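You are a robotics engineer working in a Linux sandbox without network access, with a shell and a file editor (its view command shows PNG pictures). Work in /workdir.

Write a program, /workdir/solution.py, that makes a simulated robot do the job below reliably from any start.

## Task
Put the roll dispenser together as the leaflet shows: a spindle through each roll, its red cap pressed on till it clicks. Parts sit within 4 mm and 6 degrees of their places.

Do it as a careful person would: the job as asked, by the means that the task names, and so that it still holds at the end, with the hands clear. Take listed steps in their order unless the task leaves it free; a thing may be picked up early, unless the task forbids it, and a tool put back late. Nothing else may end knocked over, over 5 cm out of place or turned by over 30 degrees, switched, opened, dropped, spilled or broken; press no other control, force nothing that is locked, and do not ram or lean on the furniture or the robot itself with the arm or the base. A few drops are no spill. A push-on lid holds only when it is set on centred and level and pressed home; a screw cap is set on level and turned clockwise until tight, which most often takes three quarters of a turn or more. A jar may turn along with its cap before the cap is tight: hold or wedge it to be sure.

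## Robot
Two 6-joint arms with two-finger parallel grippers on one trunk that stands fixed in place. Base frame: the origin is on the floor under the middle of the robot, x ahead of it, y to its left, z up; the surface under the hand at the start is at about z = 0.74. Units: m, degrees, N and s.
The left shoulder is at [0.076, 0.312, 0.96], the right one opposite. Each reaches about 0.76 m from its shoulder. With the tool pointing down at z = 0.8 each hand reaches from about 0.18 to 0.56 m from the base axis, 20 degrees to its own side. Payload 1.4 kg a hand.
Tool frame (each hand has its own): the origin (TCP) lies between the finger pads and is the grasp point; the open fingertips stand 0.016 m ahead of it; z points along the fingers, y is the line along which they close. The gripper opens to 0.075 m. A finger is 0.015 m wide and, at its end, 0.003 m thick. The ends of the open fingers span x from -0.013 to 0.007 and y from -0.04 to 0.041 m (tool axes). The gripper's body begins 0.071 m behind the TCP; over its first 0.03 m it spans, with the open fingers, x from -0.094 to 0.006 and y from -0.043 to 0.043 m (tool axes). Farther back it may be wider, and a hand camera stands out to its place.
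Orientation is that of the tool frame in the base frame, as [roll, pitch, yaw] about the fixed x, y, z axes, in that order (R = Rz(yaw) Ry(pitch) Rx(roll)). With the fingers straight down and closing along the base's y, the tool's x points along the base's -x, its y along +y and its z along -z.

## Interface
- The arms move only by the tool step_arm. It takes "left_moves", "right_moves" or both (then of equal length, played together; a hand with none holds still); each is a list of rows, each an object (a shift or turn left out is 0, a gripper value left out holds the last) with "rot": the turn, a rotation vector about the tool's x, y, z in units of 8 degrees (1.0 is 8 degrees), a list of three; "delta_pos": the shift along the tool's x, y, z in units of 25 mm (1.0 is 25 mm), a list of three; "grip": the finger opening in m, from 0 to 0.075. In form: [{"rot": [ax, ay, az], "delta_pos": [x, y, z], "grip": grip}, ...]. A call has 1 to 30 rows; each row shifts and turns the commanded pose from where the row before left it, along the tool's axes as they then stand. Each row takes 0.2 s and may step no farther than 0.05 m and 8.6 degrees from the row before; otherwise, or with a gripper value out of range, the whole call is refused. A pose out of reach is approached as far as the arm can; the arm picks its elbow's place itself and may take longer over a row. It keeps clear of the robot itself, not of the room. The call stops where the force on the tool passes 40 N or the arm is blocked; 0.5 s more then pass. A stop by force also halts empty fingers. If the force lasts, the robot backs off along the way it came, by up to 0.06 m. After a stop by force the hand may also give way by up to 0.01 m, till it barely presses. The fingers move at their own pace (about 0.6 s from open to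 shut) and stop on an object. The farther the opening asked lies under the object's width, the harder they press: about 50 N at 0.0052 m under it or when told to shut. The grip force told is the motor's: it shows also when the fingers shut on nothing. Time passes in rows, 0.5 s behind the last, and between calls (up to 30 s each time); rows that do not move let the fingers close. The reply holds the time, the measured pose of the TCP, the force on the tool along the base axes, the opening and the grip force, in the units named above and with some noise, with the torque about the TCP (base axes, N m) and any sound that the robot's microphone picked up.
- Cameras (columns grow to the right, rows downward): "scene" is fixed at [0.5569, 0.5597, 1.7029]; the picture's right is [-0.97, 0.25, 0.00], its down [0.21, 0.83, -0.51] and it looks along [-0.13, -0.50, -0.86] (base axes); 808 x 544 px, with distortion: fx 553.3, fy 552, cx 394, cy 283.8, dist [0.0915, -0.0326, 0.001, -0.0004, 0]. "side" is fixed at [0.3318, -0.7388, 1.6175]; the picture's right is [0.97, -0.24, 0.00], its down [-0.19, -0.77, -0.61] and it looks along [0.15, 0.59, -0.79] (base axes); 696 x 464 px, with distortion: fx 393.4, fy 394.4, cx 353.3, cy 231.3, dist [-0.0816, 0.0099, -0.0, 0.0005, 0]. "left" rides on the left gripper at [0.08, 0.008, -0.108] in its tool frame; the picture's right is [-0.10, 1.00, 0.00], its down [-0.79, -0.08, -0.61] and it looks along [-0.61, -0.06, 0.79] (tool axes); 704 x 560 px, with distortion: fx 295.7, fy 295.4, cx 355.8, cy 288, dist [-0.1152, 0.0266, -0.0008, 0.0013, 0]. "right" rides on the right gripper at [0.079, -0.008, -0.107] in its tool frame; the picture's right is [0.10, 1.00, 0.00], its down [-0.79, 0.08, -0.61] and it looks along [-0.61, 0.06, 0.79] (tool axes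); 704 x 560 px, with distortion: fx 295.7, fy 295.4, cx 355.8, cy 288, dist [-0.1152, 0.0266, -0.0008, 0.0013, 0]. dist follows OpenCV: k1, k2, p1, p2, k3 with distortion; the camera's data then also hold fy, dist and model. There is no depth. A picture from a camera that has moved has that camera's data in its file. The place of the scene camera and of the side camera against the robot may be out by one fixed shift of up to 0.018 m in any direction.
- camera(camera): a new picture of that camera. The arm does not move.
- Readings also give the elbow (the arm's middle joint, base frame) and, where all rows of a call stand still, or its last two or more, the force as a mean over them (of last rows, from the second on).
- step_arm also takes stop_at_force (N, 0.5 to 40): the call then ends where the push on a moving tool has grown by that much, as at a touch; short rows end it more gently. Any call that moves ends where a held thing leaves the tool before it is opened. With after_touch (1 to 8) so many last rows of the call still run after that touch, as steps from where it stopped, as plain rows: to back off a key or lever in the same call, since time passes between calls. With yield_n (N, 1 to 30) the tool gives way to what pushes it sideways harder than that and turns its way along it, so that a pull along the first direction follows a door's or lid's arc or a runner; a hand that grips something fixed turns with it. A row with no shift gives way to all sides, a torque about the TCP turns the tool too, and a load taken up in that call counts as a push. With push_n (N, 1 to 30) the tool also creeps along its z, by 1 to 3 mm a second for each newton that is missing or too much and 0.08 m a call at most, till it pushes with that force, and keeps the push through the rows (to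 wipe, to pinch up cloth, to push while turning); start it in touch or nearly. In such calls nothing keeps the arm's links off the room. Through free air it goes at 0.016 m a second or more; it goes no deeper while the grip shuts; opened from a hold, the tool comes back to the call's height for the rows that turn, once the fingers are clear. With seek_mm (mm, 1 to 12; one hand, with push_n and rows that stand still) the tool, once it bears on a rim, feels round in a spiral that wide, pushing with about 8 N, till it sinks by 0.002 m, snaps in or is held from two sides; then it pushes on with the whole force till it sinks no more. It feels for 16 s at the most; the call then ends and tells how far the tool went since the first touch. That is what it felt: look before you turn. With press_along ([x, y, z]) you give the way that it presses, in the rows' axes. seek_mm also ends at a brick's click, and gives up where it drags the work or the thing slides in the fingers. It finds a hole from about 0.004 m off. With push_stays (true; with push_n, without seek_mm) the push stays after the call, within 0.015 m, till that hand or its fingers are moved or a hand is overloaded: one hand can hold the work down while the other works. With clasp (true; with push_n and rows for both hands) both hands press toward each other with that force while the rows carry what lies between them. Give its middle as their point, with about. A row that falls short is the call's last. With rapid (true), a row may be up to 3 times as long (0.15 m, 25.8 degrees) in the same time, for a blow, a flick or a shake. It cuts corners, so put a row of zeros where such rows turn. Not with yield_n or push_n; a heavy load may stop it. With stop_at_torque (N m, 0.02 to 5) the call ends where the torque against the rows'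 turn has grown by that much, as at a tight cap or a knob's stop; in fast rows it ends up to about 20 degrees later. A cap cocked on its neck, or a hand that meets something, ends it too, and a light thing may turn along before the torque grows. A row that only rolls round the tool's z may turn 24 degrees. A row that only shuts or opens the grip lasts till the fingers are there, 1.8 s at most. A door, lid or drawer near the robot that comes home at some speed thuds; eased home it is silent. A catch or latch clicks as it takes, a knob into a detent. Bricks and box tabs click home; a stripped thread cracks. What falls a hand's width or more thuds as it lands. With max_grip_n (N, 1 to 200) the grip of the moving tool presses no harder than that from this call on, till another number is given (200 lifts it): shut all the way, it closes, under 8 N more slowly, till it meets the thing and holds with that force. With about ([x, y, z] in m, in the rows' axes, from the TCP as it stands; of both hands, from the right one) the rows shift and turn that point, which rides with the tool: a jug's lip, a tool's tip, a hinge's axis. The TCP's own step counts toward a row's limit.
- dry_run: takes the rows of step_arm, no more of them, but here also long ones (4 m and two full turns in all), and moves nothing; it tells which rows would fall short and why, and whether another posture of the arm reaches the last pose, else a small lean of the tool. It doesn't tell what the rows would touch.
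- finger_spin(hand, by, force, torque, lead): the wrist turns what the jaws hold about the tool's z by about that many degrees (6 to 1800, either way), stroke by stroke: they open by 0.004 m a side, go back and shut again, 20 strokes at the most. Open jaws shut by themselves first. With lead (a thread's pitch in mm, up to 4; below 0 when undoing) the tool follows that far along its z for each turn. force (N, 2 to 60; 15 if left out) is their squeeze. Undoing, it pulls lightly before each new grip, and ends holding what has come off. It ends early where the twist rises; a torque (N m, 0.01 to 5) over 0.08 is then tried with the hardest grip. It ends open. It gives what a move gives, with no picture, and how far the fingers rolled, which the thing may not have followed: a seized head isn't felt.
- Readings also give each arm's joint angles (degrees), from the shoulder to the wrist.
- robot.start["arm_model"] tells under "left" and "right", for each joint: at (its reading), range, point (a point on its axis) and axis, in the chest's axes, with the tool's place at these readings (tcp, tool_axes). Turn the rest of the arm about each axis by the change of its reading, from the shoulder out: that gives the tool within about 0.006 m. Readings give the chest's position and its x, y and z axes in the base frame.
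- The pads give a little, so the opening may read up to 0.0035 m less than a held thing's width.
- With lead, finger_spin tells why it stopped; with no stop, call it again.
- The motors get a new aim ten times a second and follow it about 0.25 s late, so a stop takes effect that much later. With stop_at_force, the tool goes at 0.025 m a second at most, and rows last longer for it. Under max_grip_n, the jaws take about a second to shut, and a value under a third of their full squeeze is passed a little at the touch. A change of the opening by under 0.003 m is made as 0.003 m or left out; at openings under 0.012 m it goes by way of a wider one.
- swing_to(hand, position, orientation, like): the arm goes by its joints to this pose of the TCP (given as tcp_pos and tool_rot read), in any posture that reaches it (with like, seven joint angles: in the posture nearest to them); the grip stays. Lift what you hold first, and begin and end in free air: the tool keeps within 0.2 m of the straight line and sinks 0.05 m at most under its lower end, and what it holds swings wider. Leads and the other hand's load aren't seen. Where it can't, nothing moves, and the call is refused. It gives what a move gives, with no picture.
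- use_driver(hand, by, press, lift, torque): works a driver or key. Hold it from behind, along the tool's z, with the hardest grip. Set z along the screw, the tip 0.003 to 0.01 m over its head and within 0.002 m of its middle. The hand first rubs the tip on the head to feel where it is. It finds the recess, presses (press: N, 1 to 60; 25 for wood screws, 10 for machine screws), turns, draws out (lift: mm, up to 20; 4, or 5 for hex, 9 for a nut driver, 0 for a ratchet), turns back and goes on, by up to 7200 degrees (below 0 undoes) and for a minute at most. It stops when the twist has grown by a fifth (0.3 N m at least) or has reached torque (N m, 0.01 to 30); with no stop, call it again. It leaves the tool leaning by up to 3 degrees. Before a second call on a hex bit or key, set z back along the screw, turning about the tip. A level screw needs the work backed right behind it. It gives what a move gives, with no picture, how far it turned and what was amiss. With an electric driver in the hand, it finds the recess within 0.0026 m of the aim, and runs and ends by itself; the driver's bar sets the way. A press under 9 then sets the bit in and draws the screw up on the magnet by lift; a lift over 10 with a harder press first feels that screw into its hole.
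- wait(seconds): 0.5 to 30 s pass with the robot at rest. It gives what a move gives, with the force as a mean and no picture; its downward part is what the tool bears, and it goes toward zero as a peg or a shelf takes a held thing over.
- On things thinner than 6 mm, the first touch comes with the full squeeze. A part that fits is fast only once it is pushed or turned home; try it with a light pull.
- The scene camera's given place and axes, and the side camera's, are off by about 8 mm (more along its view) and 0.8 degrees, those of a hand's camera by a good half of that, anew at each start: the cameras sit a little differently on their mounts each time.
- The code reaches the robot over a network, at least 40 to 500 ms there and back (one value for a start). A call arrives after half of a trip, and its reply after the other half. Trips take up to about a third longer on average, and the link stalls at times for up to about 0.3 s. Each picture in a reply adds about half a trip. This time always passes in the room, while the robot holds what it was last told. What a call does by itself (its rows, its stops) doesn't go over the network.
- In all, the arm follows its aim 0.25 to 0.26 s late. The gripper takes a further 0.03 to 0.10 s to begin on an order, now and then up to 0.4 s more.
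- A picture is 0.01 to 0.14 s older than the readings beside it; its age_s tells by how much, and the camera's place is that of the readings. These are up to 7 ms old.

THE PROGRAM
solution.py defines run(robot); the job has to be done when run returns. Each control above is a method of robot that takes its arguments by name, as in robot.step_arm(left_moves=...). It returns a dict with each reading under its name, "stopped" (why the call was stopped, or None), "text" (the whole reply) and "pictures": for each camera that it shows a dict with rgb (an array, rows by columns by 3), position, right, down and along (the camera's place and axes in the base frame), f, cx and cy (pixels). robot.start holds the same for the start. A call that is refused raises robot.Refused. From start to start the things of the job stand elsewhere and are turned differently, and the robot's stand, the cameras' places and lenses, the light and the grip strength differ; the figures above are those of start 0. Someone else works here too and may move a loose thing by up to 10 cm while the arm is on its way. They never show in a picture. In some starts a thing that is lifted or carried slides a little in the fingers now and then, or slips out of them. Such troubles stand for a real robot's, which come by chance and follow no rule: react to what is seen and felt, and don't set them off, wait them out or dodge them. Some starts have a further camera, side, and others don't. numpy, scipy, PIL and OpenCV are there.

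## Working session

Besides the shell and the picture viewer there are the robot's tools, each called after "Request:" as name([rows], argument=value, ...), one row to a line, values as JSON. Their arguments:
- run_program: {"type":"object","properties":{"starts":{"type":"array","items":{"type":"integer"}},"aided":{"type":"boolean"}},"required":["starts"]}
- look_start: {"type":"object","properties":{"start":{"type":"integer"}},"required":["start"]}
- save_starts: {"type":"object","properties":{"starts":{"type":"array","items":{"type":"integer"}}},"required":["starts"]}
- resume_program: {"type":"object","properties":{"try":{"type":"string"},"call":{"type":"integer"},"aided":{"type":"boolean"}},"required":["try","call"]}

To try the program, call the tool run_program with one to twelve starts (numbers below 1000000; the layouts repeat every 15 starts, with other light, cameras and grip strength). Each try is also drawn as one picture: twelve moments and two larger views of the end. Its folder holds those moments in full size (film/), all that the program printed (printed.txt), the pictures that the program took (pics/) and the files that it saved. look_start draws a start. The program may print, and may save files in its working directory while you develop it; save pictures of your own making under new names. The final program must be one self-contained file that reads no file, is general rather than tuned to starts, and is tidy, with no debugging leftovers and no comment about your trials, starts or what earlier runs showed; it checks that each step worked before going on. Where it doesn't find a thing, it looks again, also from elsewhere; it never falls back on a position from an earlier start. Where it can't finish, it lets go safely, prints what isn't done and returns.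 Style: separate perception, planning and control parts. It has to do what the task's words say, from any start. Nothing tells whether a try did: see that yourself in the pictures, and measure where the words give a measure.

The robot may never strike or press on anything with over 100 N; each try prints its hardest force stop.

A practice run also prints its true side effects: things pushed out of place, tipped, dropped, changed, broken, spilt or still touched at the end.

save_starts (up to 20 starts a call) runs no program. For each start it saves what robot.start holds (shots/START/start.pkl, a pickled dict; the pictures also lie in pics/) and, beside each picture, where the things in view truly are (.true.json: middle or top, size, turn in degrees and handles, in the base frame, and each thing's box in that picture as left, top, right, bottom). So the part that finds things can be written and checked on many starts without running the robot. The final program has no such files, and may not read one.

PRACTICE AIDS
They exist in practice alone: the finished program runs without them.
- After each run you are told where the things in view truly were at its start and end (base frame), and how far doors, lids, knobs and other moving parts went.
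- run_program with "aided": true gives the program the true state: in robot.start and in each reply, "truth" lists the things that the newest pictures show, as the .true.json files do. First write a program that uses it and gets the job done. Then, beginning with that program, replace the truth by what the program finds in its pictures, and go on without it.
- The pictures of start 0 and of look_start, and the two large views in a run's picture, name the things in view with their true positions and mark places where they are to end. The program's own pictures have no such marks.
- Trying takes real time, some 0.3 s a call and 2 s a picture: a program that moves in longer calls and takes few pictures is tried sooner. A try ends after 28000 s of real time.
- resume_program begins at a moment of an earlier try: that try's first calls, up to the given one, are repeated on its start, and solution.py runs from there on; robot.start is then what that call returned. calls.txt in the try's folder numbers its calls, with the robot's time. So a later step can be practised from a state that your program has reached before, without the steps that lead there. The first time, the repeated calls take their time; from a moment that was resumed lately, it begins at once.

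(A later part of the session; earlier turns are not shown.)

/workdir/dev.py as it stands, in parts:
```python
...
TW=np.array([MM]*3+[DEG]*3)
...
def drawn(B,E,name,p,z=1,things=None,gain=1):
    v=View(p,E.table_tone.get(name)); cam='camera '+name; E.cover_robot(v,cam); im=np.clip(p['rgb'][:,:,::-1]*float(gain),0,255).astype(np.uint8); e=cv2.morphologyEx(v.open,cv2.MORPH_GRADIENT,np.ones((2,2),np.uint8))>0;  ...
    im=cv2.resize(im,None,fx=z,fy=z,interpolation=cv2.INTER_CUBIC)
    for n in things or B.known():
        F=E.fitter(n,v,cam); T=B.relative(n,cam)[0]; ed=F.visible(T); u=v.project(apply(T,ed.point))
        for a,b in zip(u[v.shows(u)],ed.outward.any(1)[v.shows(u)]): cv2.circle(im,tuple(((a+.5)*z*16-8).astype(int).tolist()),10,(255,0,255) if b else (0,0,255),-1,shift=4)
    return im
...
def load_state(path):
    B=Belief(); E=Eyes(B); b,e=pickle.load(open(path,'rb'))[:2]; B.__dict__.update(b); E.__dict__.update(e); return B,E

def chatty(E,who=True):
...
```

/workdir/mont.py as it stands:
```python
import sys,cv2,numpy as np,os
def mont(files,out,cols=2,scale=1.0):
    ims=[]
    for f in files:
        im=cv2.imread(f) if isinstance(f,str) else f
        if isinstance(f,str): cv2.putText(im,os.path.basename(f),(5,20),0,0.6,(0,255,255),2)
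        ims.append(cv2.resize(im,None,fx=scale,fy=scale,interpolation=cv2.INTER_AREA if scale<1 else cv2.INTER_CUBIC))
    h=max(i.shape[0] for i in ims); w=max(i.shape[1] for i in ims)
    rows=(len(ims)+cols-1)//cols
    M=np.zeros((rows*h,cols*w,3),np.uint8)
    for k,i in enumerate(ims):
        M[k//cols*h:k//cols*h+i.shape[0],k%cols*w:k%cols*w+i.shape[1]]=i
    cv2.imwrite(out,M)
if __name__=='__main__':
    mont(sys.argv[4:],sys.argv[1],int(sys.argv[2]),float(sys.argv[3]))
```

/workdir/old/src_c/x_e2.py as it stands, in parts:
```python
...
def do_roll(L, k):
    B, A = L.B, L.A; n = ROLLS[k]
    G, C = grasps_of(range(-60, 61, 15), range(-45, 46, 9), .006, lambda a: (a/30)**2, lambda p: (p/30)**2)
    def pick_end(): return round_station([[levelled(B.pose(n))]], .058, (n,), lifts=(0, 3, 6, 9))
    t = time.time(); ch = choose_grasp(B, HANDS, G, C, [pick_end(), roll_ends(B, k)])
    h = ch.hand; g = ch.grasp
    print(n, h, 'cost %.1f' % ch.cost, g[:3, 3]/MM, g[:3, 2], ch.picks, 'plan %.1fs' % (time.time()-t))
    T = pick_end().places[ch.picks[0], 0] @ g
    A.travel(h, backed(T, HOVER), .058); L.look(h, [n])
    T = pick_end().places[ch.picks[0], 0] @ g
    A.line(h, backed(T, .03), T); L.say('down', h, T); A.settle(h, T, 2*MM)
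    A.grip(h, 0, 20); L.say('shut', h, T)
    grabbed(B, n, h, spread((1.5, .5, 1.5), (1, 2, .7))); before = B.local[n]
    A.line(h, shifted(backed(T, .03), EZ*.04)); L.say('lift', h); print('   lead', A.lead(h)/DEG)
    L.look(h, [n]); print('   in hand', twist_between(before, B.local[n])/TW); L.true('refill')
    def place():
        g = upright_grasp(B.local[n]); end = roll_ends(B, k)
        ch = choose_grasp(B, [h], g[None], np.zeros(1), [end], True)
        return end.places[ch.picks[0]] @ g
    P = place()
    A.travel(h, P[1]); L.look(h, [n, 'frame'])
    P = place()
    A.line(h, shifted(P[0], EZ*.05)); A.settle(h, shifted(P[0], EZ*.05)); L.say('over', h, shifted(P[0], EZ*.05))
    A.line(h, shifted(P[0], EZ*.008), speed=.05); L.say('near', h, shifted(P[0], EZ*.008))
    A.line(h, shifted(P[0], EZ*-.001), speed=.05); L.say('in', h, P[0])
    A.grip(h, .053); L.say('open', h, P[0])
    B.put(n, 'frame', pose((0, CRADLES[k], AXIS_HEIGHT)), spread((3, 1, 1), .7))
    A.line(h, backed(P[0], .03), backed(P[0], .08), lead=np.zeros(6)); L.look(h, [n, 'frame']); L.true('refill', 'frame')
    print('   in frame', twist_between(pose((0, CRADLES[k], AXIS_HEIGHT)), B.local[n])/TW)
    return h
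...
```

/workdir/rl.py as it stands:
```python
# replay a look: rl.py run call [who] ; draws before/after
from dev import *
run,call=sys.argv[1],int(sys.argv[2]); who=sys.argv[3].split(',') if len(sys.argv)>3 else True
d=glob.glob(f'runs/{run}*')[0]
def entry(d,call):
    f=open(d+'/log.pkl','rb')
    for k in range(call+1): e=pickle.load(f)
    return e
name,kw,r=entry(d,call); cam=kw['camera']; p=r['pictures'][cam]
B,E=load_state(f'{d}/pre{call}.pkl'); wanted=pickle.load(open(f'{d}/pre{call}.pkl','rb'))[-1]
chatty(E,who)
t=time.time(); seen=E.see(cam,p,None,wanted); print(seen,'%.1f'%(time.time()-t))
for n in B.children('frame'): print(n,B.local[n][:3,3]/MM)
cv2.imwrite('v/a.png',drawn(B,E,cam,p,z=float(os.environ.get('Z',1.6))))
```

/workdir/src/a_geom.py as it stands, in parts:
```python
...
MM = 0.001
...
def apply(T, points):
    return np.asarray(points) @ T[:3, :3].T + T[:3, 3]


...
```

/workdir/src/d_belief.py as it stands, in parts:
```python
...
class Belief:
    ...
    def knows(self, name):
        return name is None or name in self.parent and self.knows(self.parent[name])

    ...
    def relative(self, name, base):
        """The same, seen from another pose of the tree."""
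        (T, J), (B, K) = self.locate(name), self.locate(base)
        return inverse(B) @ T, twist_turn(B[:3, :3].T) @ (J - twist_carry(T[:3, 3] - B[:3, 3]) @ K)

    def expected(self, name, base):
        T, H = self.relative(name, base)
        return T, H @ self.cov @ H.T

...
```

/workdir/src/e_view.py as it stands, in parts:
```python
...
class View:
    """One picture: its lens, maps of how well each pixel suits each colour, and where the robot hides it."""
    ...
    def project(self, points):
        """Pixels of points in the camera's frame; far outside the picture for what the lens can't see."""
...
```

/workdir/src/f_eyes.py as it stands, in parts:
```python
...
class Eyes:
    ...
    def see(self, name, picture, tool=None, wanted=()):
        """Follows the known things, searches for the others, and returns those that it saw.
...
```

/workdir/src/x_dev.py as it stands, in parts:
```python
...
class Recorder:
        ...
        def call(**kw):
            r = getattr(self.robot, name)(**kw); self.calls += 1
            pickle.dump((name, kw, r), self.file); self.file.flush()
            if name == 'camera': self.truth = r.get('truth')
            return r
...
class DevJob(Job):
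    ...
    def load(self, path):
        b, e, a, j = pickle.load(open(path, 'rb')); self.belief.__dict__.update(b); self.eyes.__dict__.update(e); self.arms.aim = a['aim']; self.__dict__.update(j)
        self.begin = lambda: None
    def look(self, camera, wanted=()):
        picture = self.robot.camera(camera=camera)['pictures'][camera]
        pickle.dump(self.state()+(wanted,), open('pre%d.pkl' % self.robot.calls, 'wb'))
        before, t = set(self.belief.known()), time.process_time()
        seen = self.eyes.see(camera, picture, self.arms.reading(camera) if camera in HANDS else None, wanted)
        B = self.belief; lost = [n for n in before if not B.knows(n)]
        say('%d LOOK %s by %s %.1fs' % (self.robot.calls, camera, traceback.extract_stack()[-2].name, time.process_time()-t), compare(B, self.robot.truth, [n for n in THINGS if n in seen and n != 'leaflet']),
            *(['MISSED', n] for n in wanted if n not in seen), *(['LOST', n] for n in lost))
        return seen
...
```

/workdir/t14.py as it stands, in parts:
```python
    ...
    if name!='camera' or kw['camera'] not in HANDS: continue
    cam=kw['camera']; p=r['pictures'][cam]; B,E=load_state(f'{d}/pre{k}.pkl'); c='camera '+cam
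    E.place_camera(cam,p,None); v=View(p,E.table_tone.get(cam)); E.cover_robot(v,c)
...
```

View /workdir/runs/011_start15/film.png

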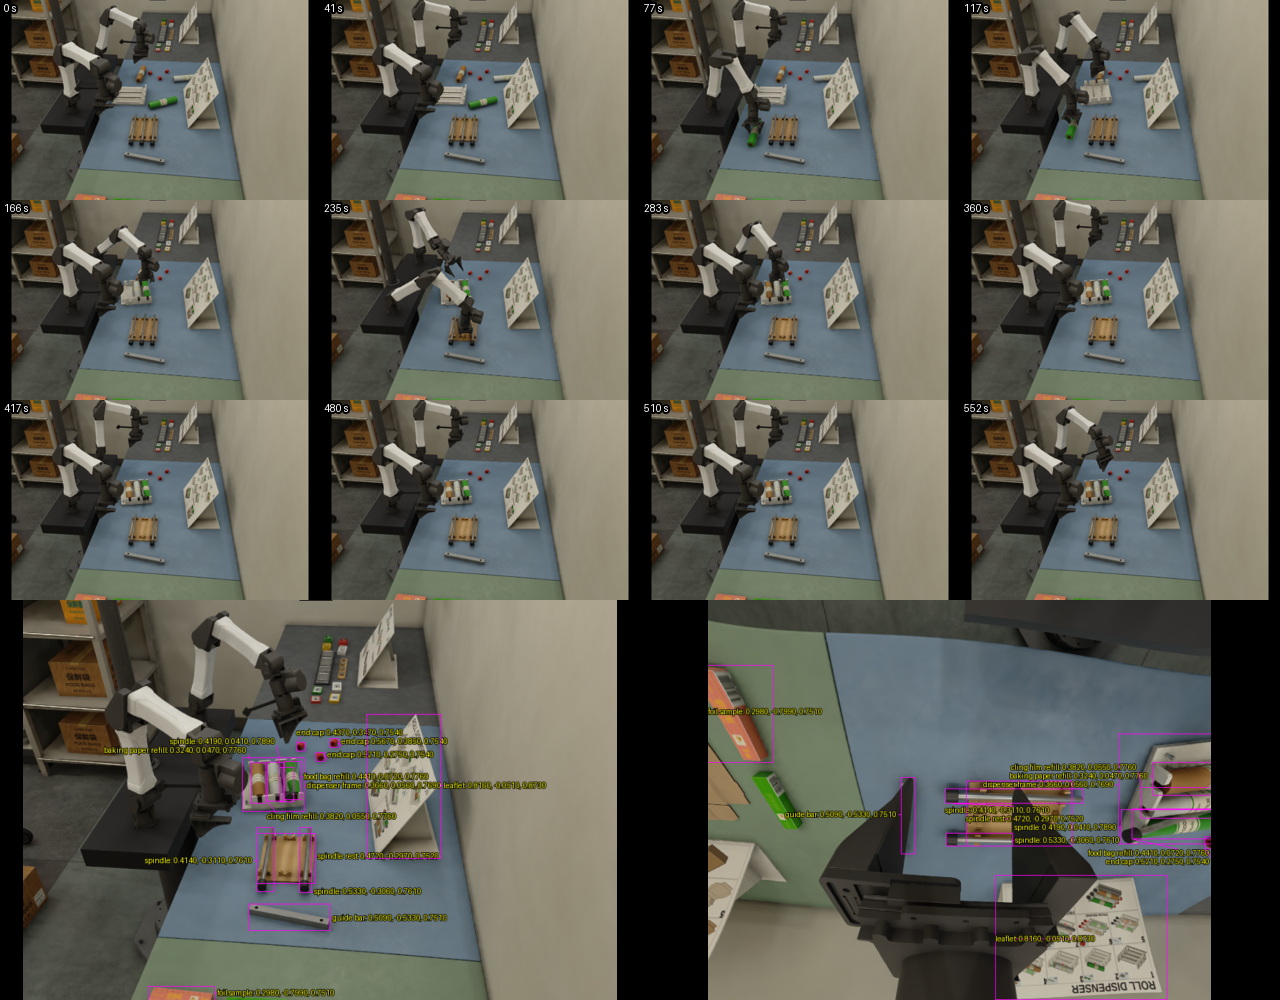

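```bash
cd /workdir; sed -n 112,170p runs/011_start15/trace.txt | cut -c1-230
```

```text
==== fit_spindle() after call 105 t204
  106 t208 approach>go>travel R n11 at[ 478 -449  830] F[-3  2  0] w43.7 lead[0 0 0 0 0 0] push0   
107 LOOK right by approach 0.5s rest:-4,5,0/0 bar:-3,4,0/1 s1:-5,4,1/1 s2:-5,4,1/1 s3:-4,5,1/1
  108 t211 take>close_in>line R n5 at[ 476 -432  768] F[-1  0  2] w43.7 lead[ 0  0  1 -1  0  0] push0   
  109 t212 close_in>settle>line R n1 at[ 476 -430  766] F[-3  2  0] w43.7 lead[ 0  0  0 -1  1  0] push0   
  110 t214 take>close_in>grip R n1 at[ 476 -431  765] F[-1  2  0] w26.8 lead[0 0 0 0 1 0] push0   
  111 t215 fetch>lift>line R n5 at[ 477 -431  821] F[ 0  0 -2] w26.8 lead[0 0 0 1 0 0] push0   
  112 t218 watch_lane>go>travel L n8 at[379  86 915] F[ 2 -2 -1] w74.7 lead[ 0  0  0 -1  0  1] push0   
  113 t219 line_up>go>travel R n3 at[ 466 -309  818] F[ 3 -1 -2] w26.8 lead[0 0 0 0 0 0] push0 on frame [124.4  17.6  76.6] [368.4  16.5  73.8]  
114 LOOK left by line_up 1.4s frame:-7,4,1/1 rest:-4,5,0/0 green:-7,4,0/1 white:-8,3,0/1 brown:-8,3,0/1 bar:-3,4,0/1 s1:-5,4,1/1 s2:-6,3,-1/2 s3:-4,5,0/1
  115 t222 settle_load>settle>line R n1 at[ 466 -309  818] F[-2  0  0] w26.8 lead[0 0 0 0 0 0] push0 on frame [124.7  16.6  72.7] [368.7  16.2  73.1]  
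  116 t223 push_in>slide>line R n4 at[ 466 -310  783] F[-1 -1  0] w26.8 lead[0 0 0 0 1 0] push0 on frame [125.4  16.4  37.9] [369.4  16.1  38.4]  
117 LOOK left by pass_wall 1.2s frame:-8,4,1/1 rest:-5,5,0/0 green:-7,4,0/1 white:-8,3,0/1 brown:-8,3,0/1 bar:-3,4,0/1 s1:-5,5,1/1 s2:-4,4,0/0 s3:-4,6,0/1
  118 t225 settle_load>settle>line R n1 at[ 464 -310  781] F[ 1  0 -1] w26.8 lead[0 0 0 0 0 0] push0 on frame [124.8  15.6  38.5] [368.8  15.3  36.8]  
  119 t228 pass_wall>slide>line R n8 at[ 465 -293  774] F[  5 -11  -1] w26.8 lead[ 1  0  1  3  4 -1] push0 on frame [109.7  14.   10.4] [353.   19.6  28.5]  
  120 t230 push_in>pass_wall>line R n5 at[ 466 -313  780] F[-4  1  0] w26.8 lead[0 0 0 1 1 0] push0 on frame [128.7  16.2  32.1] [372.7  16.5  36. ]  
121 LOOK left by pass_wall 1.5s frame:-8,4,1/1 rest:-5,5,0/0 green:-7,4,0/1 white:-8,3,0/1 brown:-8,4,0/1 bar:-3,4,0/1 s1:-5,5,1/1 s2:-4,5,-3/-2 s3:-5,6,0/1
  122 t232 settle_load>settle>line R n1 at[ 465 -310  781] F[-3  1  1] w26.8 lead[0 0 0 1 1 0] push0 on frame [125.   17.2  42.2] [368.9  15.9  37.7]  
  123 t235 pass_wall>slide>line R n8 at[ 465 -292  772] F[-1 -7  0] w26.8 lead[ 1  0  0  3  5 -1] push0 on frame [109.1  12.6  11.1] [352.4  19.5  27.2]  
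  124 t236 push_in>pass_wall>line R n5 at[ 467 -312  779] F[-2  2  0] w26.8 lead[0 0 0 1 1 0] push0 on frame [127.7  18.2  32.5] [371.7  17.1  35.3]  
125 LOOK left by pass_wall 1.6s frame:-8,4,1/1 rest:-5,5,0/0 green:-7,4,0/1 white:-8,3,0/1 brown:-8,4,0/1 bar:-3,4,0/1 s1:-6,5,1/1 s2:-1,6,-13/24 s3:-5,6,0/1
  126 t239 settle_load>settle>line R n1 at[ 464 -311  779] F[ 4  0 -2] w26.8 lead[ 0 -1  1  0  1  0] push0 on frame [125.3  17.7  38.2] [369.3  15.2  35.7]  
  127 t240 settle_load>settle>line R n1 at[ 463 -310  781] F[-1  1 -1] w26.8 lead[0 0 0 0 1 0] push0 on frame [124.2  17.   41. ] [368.1  14.3  37.7]  
  128 t241 settle_load>settle>line R n1 at[ 465 -311  781] F[2 0 0] w26.8 lead[0 0 0 1 1 0] push0 on frame [125.5  20.5  40.5] [369.5  16.5  38.5]  
  129 t243 pass_wall>slide>line R n8 at[ 454 -276  780] F[ 4  0 -2] w26.8 lead[0 0 0 0 1 0] push0 on frame [88.9 15.9 39.6] [332.9  14.1  37.2]  
  130 t246 push_in>slide>line R n13 at[413 -97 782] F[ 3 -2  2] w26.8 lead[0 0 0 0 0 0] push0 on frame [-94.   17.6  46. ] [149.9  16.   39.6]  
131 LOOK left by pass_wall 1.6s frame:-8,4,1/1 rest:-4,3,0/1 green:-7,4,0/1 white:-7,0,0/1 brown:-8,4,1/1 bar:-3,4,0/1 s1:-6,4,1/1 s3:-4,6,0/1
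  132 t249 settle_load>settle>line R n1 at[413 -98 782] F[-2 -1  3] w26.8 lead[ 0  0  0  0 -1  0] push0 on frame [-93.6  16.2  43.3] [150.4  15.9  39.4]  
  133 t250 settle_load>settle>line R n1 at[413 -99 782] F[-3 -1  3] w26.8 lead[ 0  0  0  0 -1  0] push0 on frame [-92.8  16.2  41.8] [151.2  16.   39.2]  
  134 t251 settle_load>settle>line R n1 at[413 -99 782] F[-1 -1  4] w26.8 lead[ 0  0  0  0 -2  0] push0 on frame [-92.8  15.9  40.8] [151.2  16.1  38.6]  
  135 t253 pass_wall>slide>line R n5 at[408 -80 777] F[-1 -4  4] w26.8 lead[ 0  0  0  0  0 -1] push0 on frame [-111.7   14.2   30.1] [132.2  15.4  34. ]  
  136 t254 push_in>pass_wall>line R n3 at[ 415 -101  778] F[ 0  0 -1] w26.8 lead[0 0 0 0 1 0] push0 on frame [-89.6  17.8  31.4] [154.4  17.5  34.3]  
137 LOOK left by pass_wall 1.5s frame:-8,4,1/1 rest:-4,3,0/0 green:-7,4,0/1 white:-8,2,0/1 brown:-8,3,1/1 bar:-3,4,0/1 s1:-6,4,1/1
  138 t257 settle_load>settle>line R n1 at[ 412 -100  779] F[ 1  1 -2] w26.8 lead[0 0 0 1 1 1] push0 on frame [-91.2  16.6  39.2] [152.8  15.   36.2]  
  139 t258 settle_load>settle>line R n1 at[414 -99 782] F[ 2  1 -1] w26.8 lead[0 0 0 0 1 0] push0 on frame [-92.   16.   43.9] [152.   16.8  38.8]  
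  140 t258 settle_load>settle>line R n1 at[414 -99 782] F[ 1 -1 -1] w26.8 lead[0 0 1 0 1 0] push0 on frame [-92.4  15.2  44.3] [151.5  16.7  39.2]  
  141 t260 pass_wall>slide>line R n5 at[406 -77 778] F[ 0 -2  0] w26.8 lead[0 0 0 0 1 0] push0 on frame [-115.8   13.5   39. ] [128.2  13.9  35.3]  
  142 t261 push_in>slide>line R n3 at[404 -64 781] F[ 2 -5  4] w26.8 lead[0 0 0 0 1 0] push0 on frame [-128.4   16.9   40.6] [115.6  15.2  38.1]  
  143 t263 fit_spindle>let_go>grip R n1 at[404 -65 781] F[1 0 0] w41.8 lead[1 0 0 0 1 0] push0   
  144 t265 let_go>back_off>line R n5 at[417 -82 841] F[-1  0  0] w41.8 lead[0 0 0 0 0 0] push0   
145 LOOK right by confirm 1.3s frame:-8,4,1/1 rest:-4,4,0/1 green:-8,5,0/1 white:-8,5,0/1 brown:-8,4,1/1 ['MISSED', 'spindle 2']
146 LOOK scene by find 0.9s frame:-8,4,1/1 rest:-4,4,0/0 brown:-8,4,1/1 bar:-3,4,0/0 s1:-6,4,0/0 s3:-4,6,0/0 c1:-10,8,0/1 c2:-9,8,-1/1 ['MISSED', 'spindle 2']
147 LOOK side by find 1.3s frame:-7,4,1/1 rest:-4,4,0/0 green:-7,5,0/1 white:-8,5,0/1 brown:-8,3,1/1 bar:-3,4,0/0 s1:-6,4,0/0 s3:-4,6,0/0 ['MISSED', 'spindle 2']
  148 t272 go>park>travel L n10 at[271 420 970] F[-2  0 -1] w74.7 lead[0 0 0 0 0 0] push0   
  149 t274 look_at>go>travel R n5 at[ 376 -100  859] F[2 0 0] w74.8 lead[0 0 0 0 1 0] push0   
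150 LOOK right by look_at 1.6s frame:-7,4,1/0 green:-7,5,0/0 white:-8,5,0/1 brown:-8,4,0/0 s3:-4,6,0/0 ['MISSED', 'spindle 2']
==== centre_roll(1,) after call 150 t274
  151 t280 go>park>travel R n14 at[ 271 -419  968] F[ 3 -1  0] w74.8 lead[0 0 0 0 0 1] push0   
  152 t283 approach>go>travel L n11 at[371  68 852] F[1 0 1] w52.6 lead[0 0 0 0 0 0] push0   
153 LOOK left by approach 1.5s frame:-7,4,1/1 green:-7,5,0/0 white:-8,4,0/1 brown:-8,3,0/0
  154 t286 take>close_in>line L n5 at[377  68 792] F[ 1 -2 12] w56.7 lead[ 0  1  1 -1 -1  0] push0   
  155 t292 take>close_in>grip L n1 at[377  68 788] F[1 0 4] w56.9 lead[ 0  0  1 -1 -1  1] push0   
  156 t294 close_in>back_off>line L n5 at[377  67 849] F[ 1 -1 -4] w56.9 lead[ 0 -1  0  0  0  0] push0   
TROUBLE the left hand did not get hold of the white roll ['attempt', 'method', 'centre_roll', 'take', 'close_in']
  157 t295 clear_hands>empty_hand>exert L n1 at[377  67 849] F[ 1  0 -4] w56.9 lead[ 0 -1  0  0  0  0] push0   
  158 t296 clear_hands>empty_hand>exert R n1 at[ 271 -419  968] F[ 1  0 -1] w74.8 lead[0 0 0 0 0 0] push0   
  159 t298 clear_hands>park>travel L n11 at[273 421 969] F[ 2  1 -2] w56.9 lead[0 0 0 0 0 0] push0   
160 LOOK scene by recover 1.6s frame:-7,4,1/1 rest:-4,4,1/0 green:-7,5,0/0 white:89,-343,-179/-76 brown:-8,4,0/1 bar:-3,4,0/0 s1:-6,4,0/0 s3:-4,6,0/0 c1:-10,8,0/1 c2:-9,8,-1/1 c3:-10,6,0/0
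161 LOOK side by recover 1.2s rest:-4,4,1/0 bar:-2,4,0/0 s1:-6,4,0/0 s3:-4,6,0/0 c1:-10,8,0/1 c2:-9,8,-1/1 c3:-10,6,0/0
```

```bash
cd /workdir; sed -n 82,120p runs/011_start17/trace.txt | cut -c1-230; echo; sed -n 121,158p runs/011_start18/trace.txt | cut -c1-230
```

```text
==== fit_spindle() after call 76 t152
  77 t157 approach>go>travel R n13 at[ 398 -456  824] F[-1  0  1] w44.0 lead[ 1  0 -1  0  0 -1] push0   
78 LOOK right by approach 0.5s rest:-7,1,0/-1 s1:-7,2,0/0 s2:-7,1,0/-1 s3:-8,1,0/-1
  79 t160 take>close_in>line R n5 at[ 408 -428  766] F[-1  1  1] w44.0 lead[ 0  0 -1  0  1  0] push0   
  80 t161 close_in>settle>line R n1 at[ 406 -426  765] F[2 0 0] w44.0 lead[ 0  0 -1  0  1  0] push0   
  81 t161 close_in>settle>line R n1 at[ 406 -426  766] F[ 1 -1  0] w44.0 lead[ 0  0 -1  1  1  0] push0   
  82 t162 close_in>settle>line R n1 at[ 408 -428  767] F[ 0  1 -1] w44.0 lead[ 0  0 -1  1  0  0] push0   
  83 t164 take>close_in>grip R n1 at[ 408 -428  767] F[0 0 0] w26.9 lead[ 0  0 -1  1  0  0] push0   
  84 t165 fetch>lift>line R n5 at[ 408 -428  825] F[ 1  0 -3] w26.9 lead[ 0  0 -1  1  1  0] push0   
  85 t168 watch_lane>go>travel L n7 at[336  57 913] F[ 2 -1  0] w74.5 lead[ 0  0  0 -1  0  0] push0   
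  86 t169 line_up>go>travel R n3 at[ 361 -346  818] F[0 0 0] w26.9 lead[ 0  0 -1  1  1  0] push0 on frame [125.1 -44.2  73.7] [369.1 -44.1  72.3]  
87 LOOK left by line_up 1.5s frame:-6,2,0/0 rest:-7,1,0/-1 green:-6,2,0/0 white:-5,1,0/0 brown:-6,2,0/-1 s1:-6,3,0/1 s2:-7,1,0/0 s3:-8,1,0/0
  88 t172 push_in>slide>line R n4 at[ 361 -347  786] F[0 1 0] w26.9 lead[ 0  1 -1  1  1  0] push0 on frame [125.8 -43.2  40. ] [369.8 -43.4  40.7]  
89 LOOK left by pass_wall 1.0s frame:-6,2,0/0 rest:-7,1,0/-1 green:-6,2,0/0 white:-6,1,0/0 brown:-6,2,0/-1 s1:-6,3,2/-4 s2:-7,1,0/0 s3:-8,1,0/0
  90 t174 settle_load>settle>line R n1 at[ 360 -346  782] F[-2  0  0] w26.9 lead[ 0  0 -1  1  0  0] push0 on frame [125.1 -45.   39.7] [369.1 -44.   36.8]  
  91 t175 settle_load>settle>line R n1 at[ 360 -345  782] F[ 2 -2 -2] w26.9 lead[ 0  0 -1  1  0  0] push0 on frame [124.5 -44.4  38.1] [368.5 -44.2  36.4]  
  92 t177 pass_wall>slide>line R n8 at[ 362 -324  775] F[  2 -10   0] w26.9 lead[ 1  0 -1  4  4 -2] push0 on frame [104.3 -46.2  10.7] [347.6 -39.7  28.3]  
  93 t179 push_in>pass_wall>line R n5 at[ 359 -347  779] F[-1  0  1] w26.9 lead[ 0  0 -1  2  1  1] push0 on frame [126.  -43.6  29.3] [370.  -45.6  33.3]  
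94 LOOK left by pass_wall 1.5s frame:-6,-3,0/1 rest:-7,1,0/0 green:-6,0,0/1 white:-6,-2,0/2 brown:-6,0,0/0 s1:-7,3,-1/-6 s2:-7,1,0/0 s3:-7,1,0/0
  95 t181 settle_load>settle>line R n1 at[ 358 -346  782] F[ 0  0 -1] w26.9 lead[ 0  0 -1  1  1  1] push0 on frame [125.9 -44.9  41.1] [369.8 -44.   37.2]  
  96 t184 pass_wall>slide>line R n8 at[ 353 -311  782] F[ 2 -2 -2] w26.9 lead[ 0  0 -1  1  1  0] push0 on frame [ 89.8 -46.1  41.9] [333.8 -45.4  37. ]  
  97 t187 push_in>slide>line R n14 at[ 331 -140  776] F[-2 -9  1] w26.9 lead[ 0  0 -1 -1  5  1] push0 on frame [-81.8 -43.   14.6] [161.7 -48.7  29.4]  
  98 t192 draw_out>slide>line R n21 at[ 370 -340  815] F[ 1  0 -1] w26.9 lead[ 0  0 -1  1  1  0] push0 on frame [120.3 -33.9  81.8] [364.1 -31.6  71.3]  
TROUBLE the spindle sticks in the roll ['attempt', 'method', 'fit_spindle', 'push_in']
  99 t193 clear_hands>empty_hand>exert L n1 at[334  57 910] F[ 1  0 -1] w74.5 lead[ 0  0  0 -1  0  0] push0   
  100 t194 clear_hands>empty_hand>exert R n1 at[ 370 -340  815] F[ 0  0 -1] w26.9 lead[ 0  0 -1  1  1  0] push0 on frame [120.4 -33.8  81.5] [364.2 -31.5  71.4]  
  101 t195 lay_down>go>travel R n4 at[ 252 -462  812] F[ 0 -1 -2] w26.9 lead[0 0 0 0 0 0] push0   
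102 LOOK right by lay_down 0.4s rest:-7,1,0/0 s2:-6,2,0/0
  103 t197 empty_hand>lay_down>line R n3 at[ 248 -451  776] F[0 0 2] w26.9 lead[ 0  0  0 -1  0  0] push0   
  104 t198 empty_hand>lay_down>line R n3 at[ 249 -455  760] F[-1  1  5] w26.6 lead[ 0  0 -1 -2 -1  0] push0   
  105 t199 lay_down>let_go>grip R n1 at[ 254 -456  761] F[ 2 -2  6] w43.4 lead[ 0  0 -1 -1 -2  0] push0   
  106 t201 let_go>back_off>line R n5 at[ 250 -482  817] F[ 0  1 -1] w43.7 lead[ 0  0 -1  1  0  0] push0   
107 LOOK right by lay_down 0.6s rest:-8,1,0/-1 s1:-8,1,-1/-11 s2:-7,2,0/0
  108 t205 clear_hands>park>travel L n12 at[270 419 971] F[1 0 0] w74.5 lead[0 0 0 0 0 0] push0   
  109 t208 clear_hands>park>travel R n12 at[ 269 -417  968] F[ 2 -2  0] w43.7 lead[ 0  0 -1  0  0  1] push0   
110 LOOK scene by recover 3.2s 
111 LOOK side by recover 1.6s rest:-7,1,0/0 green:-6,-10,-14/0 s1:-8,1,-1/-11 s2:-6,2,0/0 s3:-7,1,0/0 c1:-6,4,0/1 c2:-6,3,0/0 c3:-6,4,0/0 ['LOST', 'white roll']
==== seat_roll(0,) after call 111 t208
  112 t216 approach>go>travel L n11 at[438 192 837] F[0 0 0] w57.7 lead[0 0 0 0 0 0] push0   

==== fit_spindle() after call 114 t216
  115 t221 approach>go>travel R n10 at[ 503 -377  821] F[-4  1  0] w44.9 lead[0 0 0 0 0 0] push0   
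116 LOOK right by approach 1.0s frame:-3,1,0/0 rest:-5,-2,0/0 bar:-5,-4,0/0 s1:-6,0,0/0 s2:-6,-2,0/0 c2:1,2,0/0 c3:0,2,-1/-1
  117 t224 take>close_in>line R n5 at[ 495 -341  767] F[0 0 1] w44.9 lead[0 1 0 0 0 0] push0   
  118 t225 close_in>settle>line R n1 at[ 493 -342  764] F[0 0 0] w44.9 lead[ 0  0 -1  0  0  0] push0   
  119 t226 close_in>settle>line R n1 at[ 497 -342  766] F[-1  0  0] w44.9 lead[0 0 0 0 0 0] push0   
  120 t227 close_in>settle>line R n1 at[ 493 -341  764] F[ 4 -1 -2] w44.9 lead[ 0  0 -1  1  0  0] push0   
  121 t228 take>close_in>grip R n1 at[ 494 -342  765] F[ 3 -1  0] w26.9 lead[ 0  0 -1  1  0  0] push0   
  122 t230 fetch>lift>line R n5 at[ 494 -342  824] F[ 1  0 -2] w26.9 lead[ 0  0 -1  1  0  0] push0   
  123 t231 go>settle>line L n1 at[339 169 894] F[1 1 0] w74.8 lead[0 0 0 0 0 0] push0   
  124 t232 line_up>go>travel R n4 at[ 397 -251  818] F[ 2 -1 -1] w26.9 lead[0 0 0 0 1 0] push0 on frame [127.   15.2  73.2] [371.   15.8  73.7]  
125 LOOK left by line_up 1.8s frame:-3,1,0/0 rest:-5,-2,0/0 green:-3,-1,0/0 white:-4,2,0/0 brown:-4,1,0/0 bar:-5,-4,0/0 s1:-6,-1,0/0 s2:-6,-1,1/-3
  126 t235 settle_load>settle>line R n1 at[ 398 -248  817] F[-1 -1 -1] w26.9 lead[0 0 0 0 1 0] push0 on frame [124.4  14.9  73. ] [368.4  15.9  72.9]  
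  127 t237 push_in>slide>line R n4 at[ 399 -249  782] F[0 0 0] w26.9 lead[0 0 0 0 1 0] push0 on frame [125.   17.1  37.7] [369.   17.2  37.6]  
128 LOOK left by pass_wall 1.6s frame:-3,1,0/0 rest:-5,-2,0/0 green:-3,-1,0/0 white:-4,2,0/0 brown:-4,2,0/0 bar:-5,-4,0/0 s1:-6,0,0/0 s2:-7,0,2/-5
  129 t240 settle_load>settle>line R n1 at[ 397 -248  781] F[ 2  1 -1] w26.9 lead[0 0 0 0 1 0] push0 on frame [124.8  16.9  39.7] [368.8  15.8  37.1]  
  130 t242 pass_wall>slide>line R n8 at[ 394 -233  776] F[  1 -12   0] w26.9 lead[ 1  0  0 -1  6  0] push0 on frame [111.1  16.1   6.2] [354.   13.7  29.8]  
  131 t243 push_in>pass_wall>line R n5 at[ 397 -250  780] F[-2  1 -1] w26.9 lead[ 0  0 -1  1  1  0] push0 on frame [126.9  16.4  33. ] [370.9  15.3  36. ]  
132 LOOK left by pass_wall 1.8s frame:-3,1,0/0 rest:-5,-2,0/0 green:-1,0,0/0 white:-4,2,0/0 brown:-3,1,0/0 bar:-5,-4,0/0 s1:-6,-1,0/0 s2:-6,-1,-8/35
  133 t246 settle_load>settle>line R n1 at[ 398 -248  781] F[-3  1 -1] w26.9 lead[0 0 0 0 1 0] push0 on frame [124.5  15.5  42.4] [368.4  16.5  37.5]  
  134 t249 pass_wall>slide>line R n8 at[ 393 -217  780] F[ 2 -5 -1] w26.9 lead[ 0  0  0 -1  1 -1] push0 on frame [93.4 12.3 37.6] [337.4  13.8  36.6]  
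  135 t252 push_in>slide>line R n14 at[375 -50 776] F[ -1 -10   0] w26.9 lead[ 1  0 -1 -3  5  2] push0 on frame [-73.9  25.1  13.4] [169.1  11.3  31.2]  
  136 t257 draw_out>slide>line R n21 at[ 412 -232  815] F[ 0  0 -2] w26.9 lead[0 0 0 0 0 0] push0 on frame [110.8  24.   92.2] [354.   31.4  72.6]  
TROUBLE the spindle sticks in the roll ['attempt', 'method', 'fit_spindle', 'push_in']
  137 t258 clear_hands>empty_hand>exert L n1 at[338 168 894] F[0 1 0] w74.8 lead[ 0  0 -1  1  0  0] push0   
  138 t259 clear_hands>empty_hand>exert R n1 at[ 412 -232  815] F[ 0  0 -1] w26.9 lead[0 0 0 0 0 0] push0 on frame [110.9  24.   92.2] [354.   31.6  72.6]  
  139 t262 lay_down>go>travel R n14 at[ 415 -416  809] F[-2  0  0] w26.9 lead[ 0  0  0 -1  0  0] push0   
140 LOOK right by lay_down 0.6s rest:-5,-3,0/0 bar:-5,-5,0/0 s1:-6,-1,0/0
  141 t264 empty_hand>lay_down>line R n3 at[ 418 -421  768] F[0 1 0] w26.9 lead[ 0  0  0 -1  0  0] push0   
  142 t266 empty_hand>lay_down>line R n2 at[ 421 -422  758] F[-4  0 10] w26.9 lead[ 0  0  0 -1  0  0] push0   
  143 t267 lay_down>let_go>grip R n1 at[ 421 -422  757] F[-2  0  6] w43.7 lead[0 0 0 0 0 0] push0   
  144 t268 let_go>back_off>line R n5 at[ 388 -422  812] F[ 3  0 -1] w43.9 lead[0 0 0 0 0 0] push0   
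145 LOOK right by lay_down 0.8s rest:-6,-2,0/0 bar:-6,-4,-1/0 s1:-7,0,0/0 s2:-6,-2,-1/-5
  146 t272 clear_hands>park>travel L n8 at[270 419 969] F[-1 -1 -2] w74.8 lead[0 0 0 0 1 0] push0   
  147 t273 clear_hands>park>travel R n5 at[ 270 -421  969] F[ 3 -1  0] w43.9 lead[0 0 0 0 0 0] push0   
148 LOOK scene by recover 5.6s rest:-6,-2,0/0 green:-11,-7,-14/0 brown:-19,-7,-14/-3 bar:-6,-4,-1/0 s1:-7,0,1/0 s2:-7,-2,-1/-5 c1:1,2,-1/0 c2:1,2,0/0 c3:0,3,0/-1 ['LOST', 'spindle 3']
149 LOOK side by recover 3.8s green:0,-11,-14/0 bar:-5,-4,-1/0 s2:-7,-2,-1/-5 c1:1,2,-1/0 c2:1,2,0/0 c3:0,3,0/-1
==== seat_roll(0,) after call 149 t273
```

```bash
cd /workdir; cat dev.py | head -80; Z=2 python3 rl.py 011_start15 117 "spindle 2,frame"
```

```text
import pickle,json,glob,time,sys,os
for f in sorted(glob.glob('/workdir/src/[a-w]_*.py')): exec(compile(open(f).read(),f,'exec'))
from mont import mont
np.set_printoptions(precision=2,suppress=True,linewidth=190)
def truth(start):
    T={}
    for f in glob.glob(f'/workdir/shots/{start}/pics/*.true.json'):
        for t in json.load(open(f))['things']:
            if 'centre' in t: T[(t['name'],tuple(t['centre']))]=t
    return [T[k] for k in sorted(T)]
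def start_of(s): return pickle.load(open(f'/workdir/shots/{s}/start.pkl','rb'))
TW=np.array([MM]*3+[DEG]*3)
KIND={'dispenser frame':['frame'],'spindle rest':['rest'],'food bag refill':['green roll'],'cling film refill':['white roll'],'baking paper refill':['brown roll'],'guide bar':['bar'],'spindle':list(SPINDLES),'end cap':list(CAPS)}
def read_pose(r,h): return pose(r[h+'_tcp_pos'],Rotation.from_euler('xyz',r[h+'_tool_rot'],degrees=True).as_matrix())
def compare(B,TR):
    out=[]
    for n in THINGS:
        if not B.knows(n): out.append(n+':-'); continue
        T=B.pose(n); c=[t for t in TR if n in KIND.get(t['name'],[])]
        if not c: out.append('%s:(%.3f %.3f %.0f)'%(n,T[0,3],T[1,3],heading(T)/DEG)); continue
        t=min(c,key=lambda t:norm(t['centre'][:2]-T[:2,3])); yaw=t['yaw']-(90 if n in SPINDLES+CAPS else 0)
        out.append('%s:%d/%d'%(n.replace('spindle ','s').replace(' roll','').replace('ap ',''),norm(t['centre'][:2]-T[:2,3])/MM,wrap(heading(T)/DEG-yaw,180 if n in ROLLS+('bar','rest') else 360)))
    return ' '.join(out)
def drawn(B,E,name,p,z=1,things=None,gain=1):
    v=View(p,E.table_tone.get(name)); cam='camera '+name; E.cover_robot(v,cam); im=np.clip(p['rgb'][:,:,::-1]*float(gain),0,255).astype(np.uint8); e=cv2.morphologyEx(v.open,cv2.MORPH_GRADIENT,np.ones((2,2),np.uint8))>0; im[e]=(0,200,200)
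    im=cv2.resize(im,None,fx=z,fy=z,interpolation=cv2.INTER_CUBIC)
    for n in things or B.known():
        F=E.fitter(n,v,cam); T=B.relative(n,cam)[0]; ed=F.visible(T); u=v.project(apply(T,ed.point))
        for a,b in zip(u[v.shows(u)],ed.outward.any(1)[v.shows(u)]): cv2.circle(im,tuple(((a+.5)*z*16-8).astype(int).tolist()),10,(255,0,255) if b else (0,0,255),-1,shift=4)
    return im
def fresh(st,verbose=False):
    B=Belief(); E=Eyes(B)
    if verbose: chatty(E,verbose)
    for h in HANDS: B.set_reading(h,read_pose(st,h)); B.opening[h]=st[h+'_width']
    return B,E
def load_log(path):
    f=open(path if path.endswith('.pkl') else glob.glob(f'/workdir/runs/{path}*')[0]+'/log.pkl','rb'); L=[]
    while 1:
        try: L.append(pickle.load(f))
        except EOFError: return L
def load_state(path):
    B=Belief(); E=Eyes(B); b,e=pickle.load(open(path,'rb'))[:2]; B.__dict__.update(b); E.__dict__.update(e); return B,E

def chatty(E,who=True):
    fitter=E.fitter
    def wrapped(t,view,cam):
        F=fitter(t,view,cam); fit=F.fit
        def f(*a):
            s=fit(*a)
            if who is True or t in who: print('   ',t,cam[7:],'sd%.1f'%(np.sqrt(np.trace(a[1][:3,:3]))/MM),None if s is None else '%d m%.2f c%.2f e%.0f sh%.2f'%s[3:8], '' if s is None else 'surp %.1f'%E.belief.surprise(t,cam,s), '' if s is None else (E.belief.pose(cam)@s.pose)[:3,3]/MM)
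            return s
        F.fit=f; return F
    E.fitter=wrapped
    frame left sd0.9 289 m0.92 c0.72 e240 sh0.27 surp 0.5 [358.66  59.61 740.36]
    frame left sd0.7 263 m0.93 c0.76 e223 sh0.24 surp 1.5 [358.45  59.64 740.2 ]
    spindle 2 left sd2.6 128 m0.89 c0.98 e105 sh0.67 surp 12.6 [ 438.25 -187.73  780.49]
{'green roll', 'frame', 'leaflet', 'bar', 'white roll', 'brown roll', 'rest', 'spindle 1', 'spindle 3', 'spindle 2'} 1.8
green roll [ 2.18 77.13 35.17]
white roll [ 1.25 15.03 35.3 ]
brown roll [ -1.03 -43.46  35.47]
```

View /workdir/v/a.png

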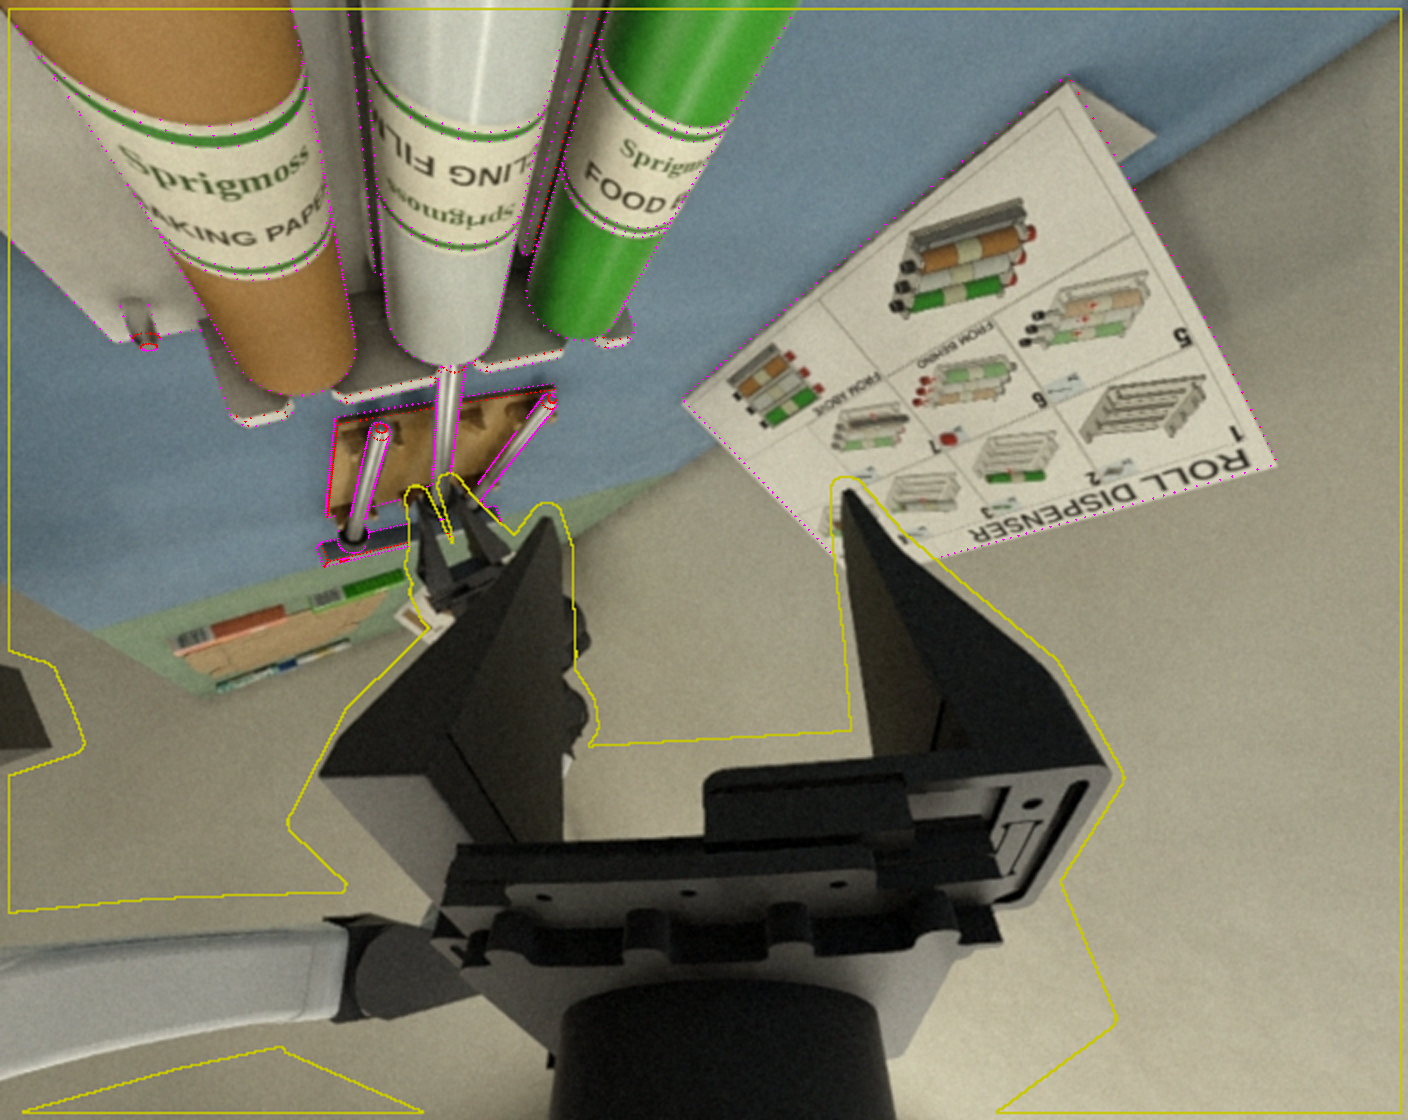

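```bash
cd /workdir; cat > zoom.py <<'EOF'
# zoom.py run thing point(mm) call... : crops around a point of a thing after each look
from dev import *
run,thing=sys.argv[1:3]; pt=np.array(eval(sys.argv[3]))*MM; calls=list(map(int,sys.argv[4:]))
d=glob.glob(f'runs/{run}*')[0]; f=open(d+'/log.pkl','rb'); ims=[]; W=int(os.environ.get('W',60)); z=float(os.environ.get('Z',4))
for k in range(max(calls)+1):
    e=pickle.load(f)
    if k in calls:
        name,kw,r=e; cam=kw['camera']; p=r['pictures'][cam]
        B,E=load_state(f'{d}/pre{k}.pkl'); wanted=pickle.load(open(f'{d}/pre{k}.pkl','rb'))[-1]
        print(k); chatty(E,[thing]); E.see(cam,p,None,wanted)
        v=View(p); u=v.project(apply(B.relative(thing,'camera '+cam)[0],pt[None]))[0]
        if B.knows('frame'): print('    in frame',apply(B.relative(thing,'frame')[0],pt)/MM,'sd',np.sqrt(np.diag(B.expected(thing,'frame')[1]))/TW)
        im=drawn(B,E,cam,p,z=z); im=cv2.copyMakeBorder(im,*[int(W*z)]*4,cv2.BORDER_CONSTANT)
        x,y=(np.clip(u,0,v.size)*z).astype(int); c=im[y:y+int(2*W*z),x:x+int(2*W*z)].copy(); cv2.putText(c,str(k),(5,20),0,.7,(255,255,0),2); ims.append(c)
mont(ims,'v/a.png',min(len(ims),int(os.environ.get('C',3))),1.0)
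EOF
python3 zoom.py 011_start15 "spindle 2" "(-100,0,0)" 114 117 121 125 131 137
```

```text
114
    spindle 2 left sd4.1 118 m0.81 c0.99 e82 sh0.86 surp 1.7 [ 437.58 -186.7   814.23]
    in frame [157.15  19.26  73.58] sd [1.88 0.62 0.72 0.72 0.22 0.2 ]
117
    spindle 2 left sd2.6 128 m0.89 c0.98 e105 sh0.67 surp 12.6 [ 438.25 -187.73  780.49]
    in frame [158.54  19.06  40.53] sd [1.9  0.59 0.85 0.72 0.24 0.18]
121
    spindle 2 left sd2.8 123 m0.99 c0.99 e121 sh0.57 surp 7.1 [ 435.55 -190.63  774.6 ]
    in frame [161.88  15.21  30.87] sd [1.95 0.65 1.22 0.73 0.41 0.19]
125
    spindle 2 left sd2.9 131 m0.56 c0.75 e34 sh0.64 surp 19.4 [ 440.87 -187.58  777.9 ]
    in frame [160.12  22.21  36.8 ] sd [1.97 0.61 0.89 0.74 0.24 0.18]
131
    spindle 2 left sd3.0 None  
    spindle 2 left sd18.1 146 m0.49 c0.73 e16 sh0.86 surp 2474.8 [388.64  20.95 817.91]
    in frame [-60.94  17.28  45.13] sd [1.99 1.34 1.46 0.74 0.3  0.23]
137
    spindle 2 left sd3.0 None  
    spindle 2 left sd18.1 15 m0.60 c0.86 e4 sh0.06 surp 32.3 [384.81   2.98 759.61]
    in frame [-56.53  17.78  31.75] sd [2.01 1.35 1.45 0.74 0.3  0.23]
```

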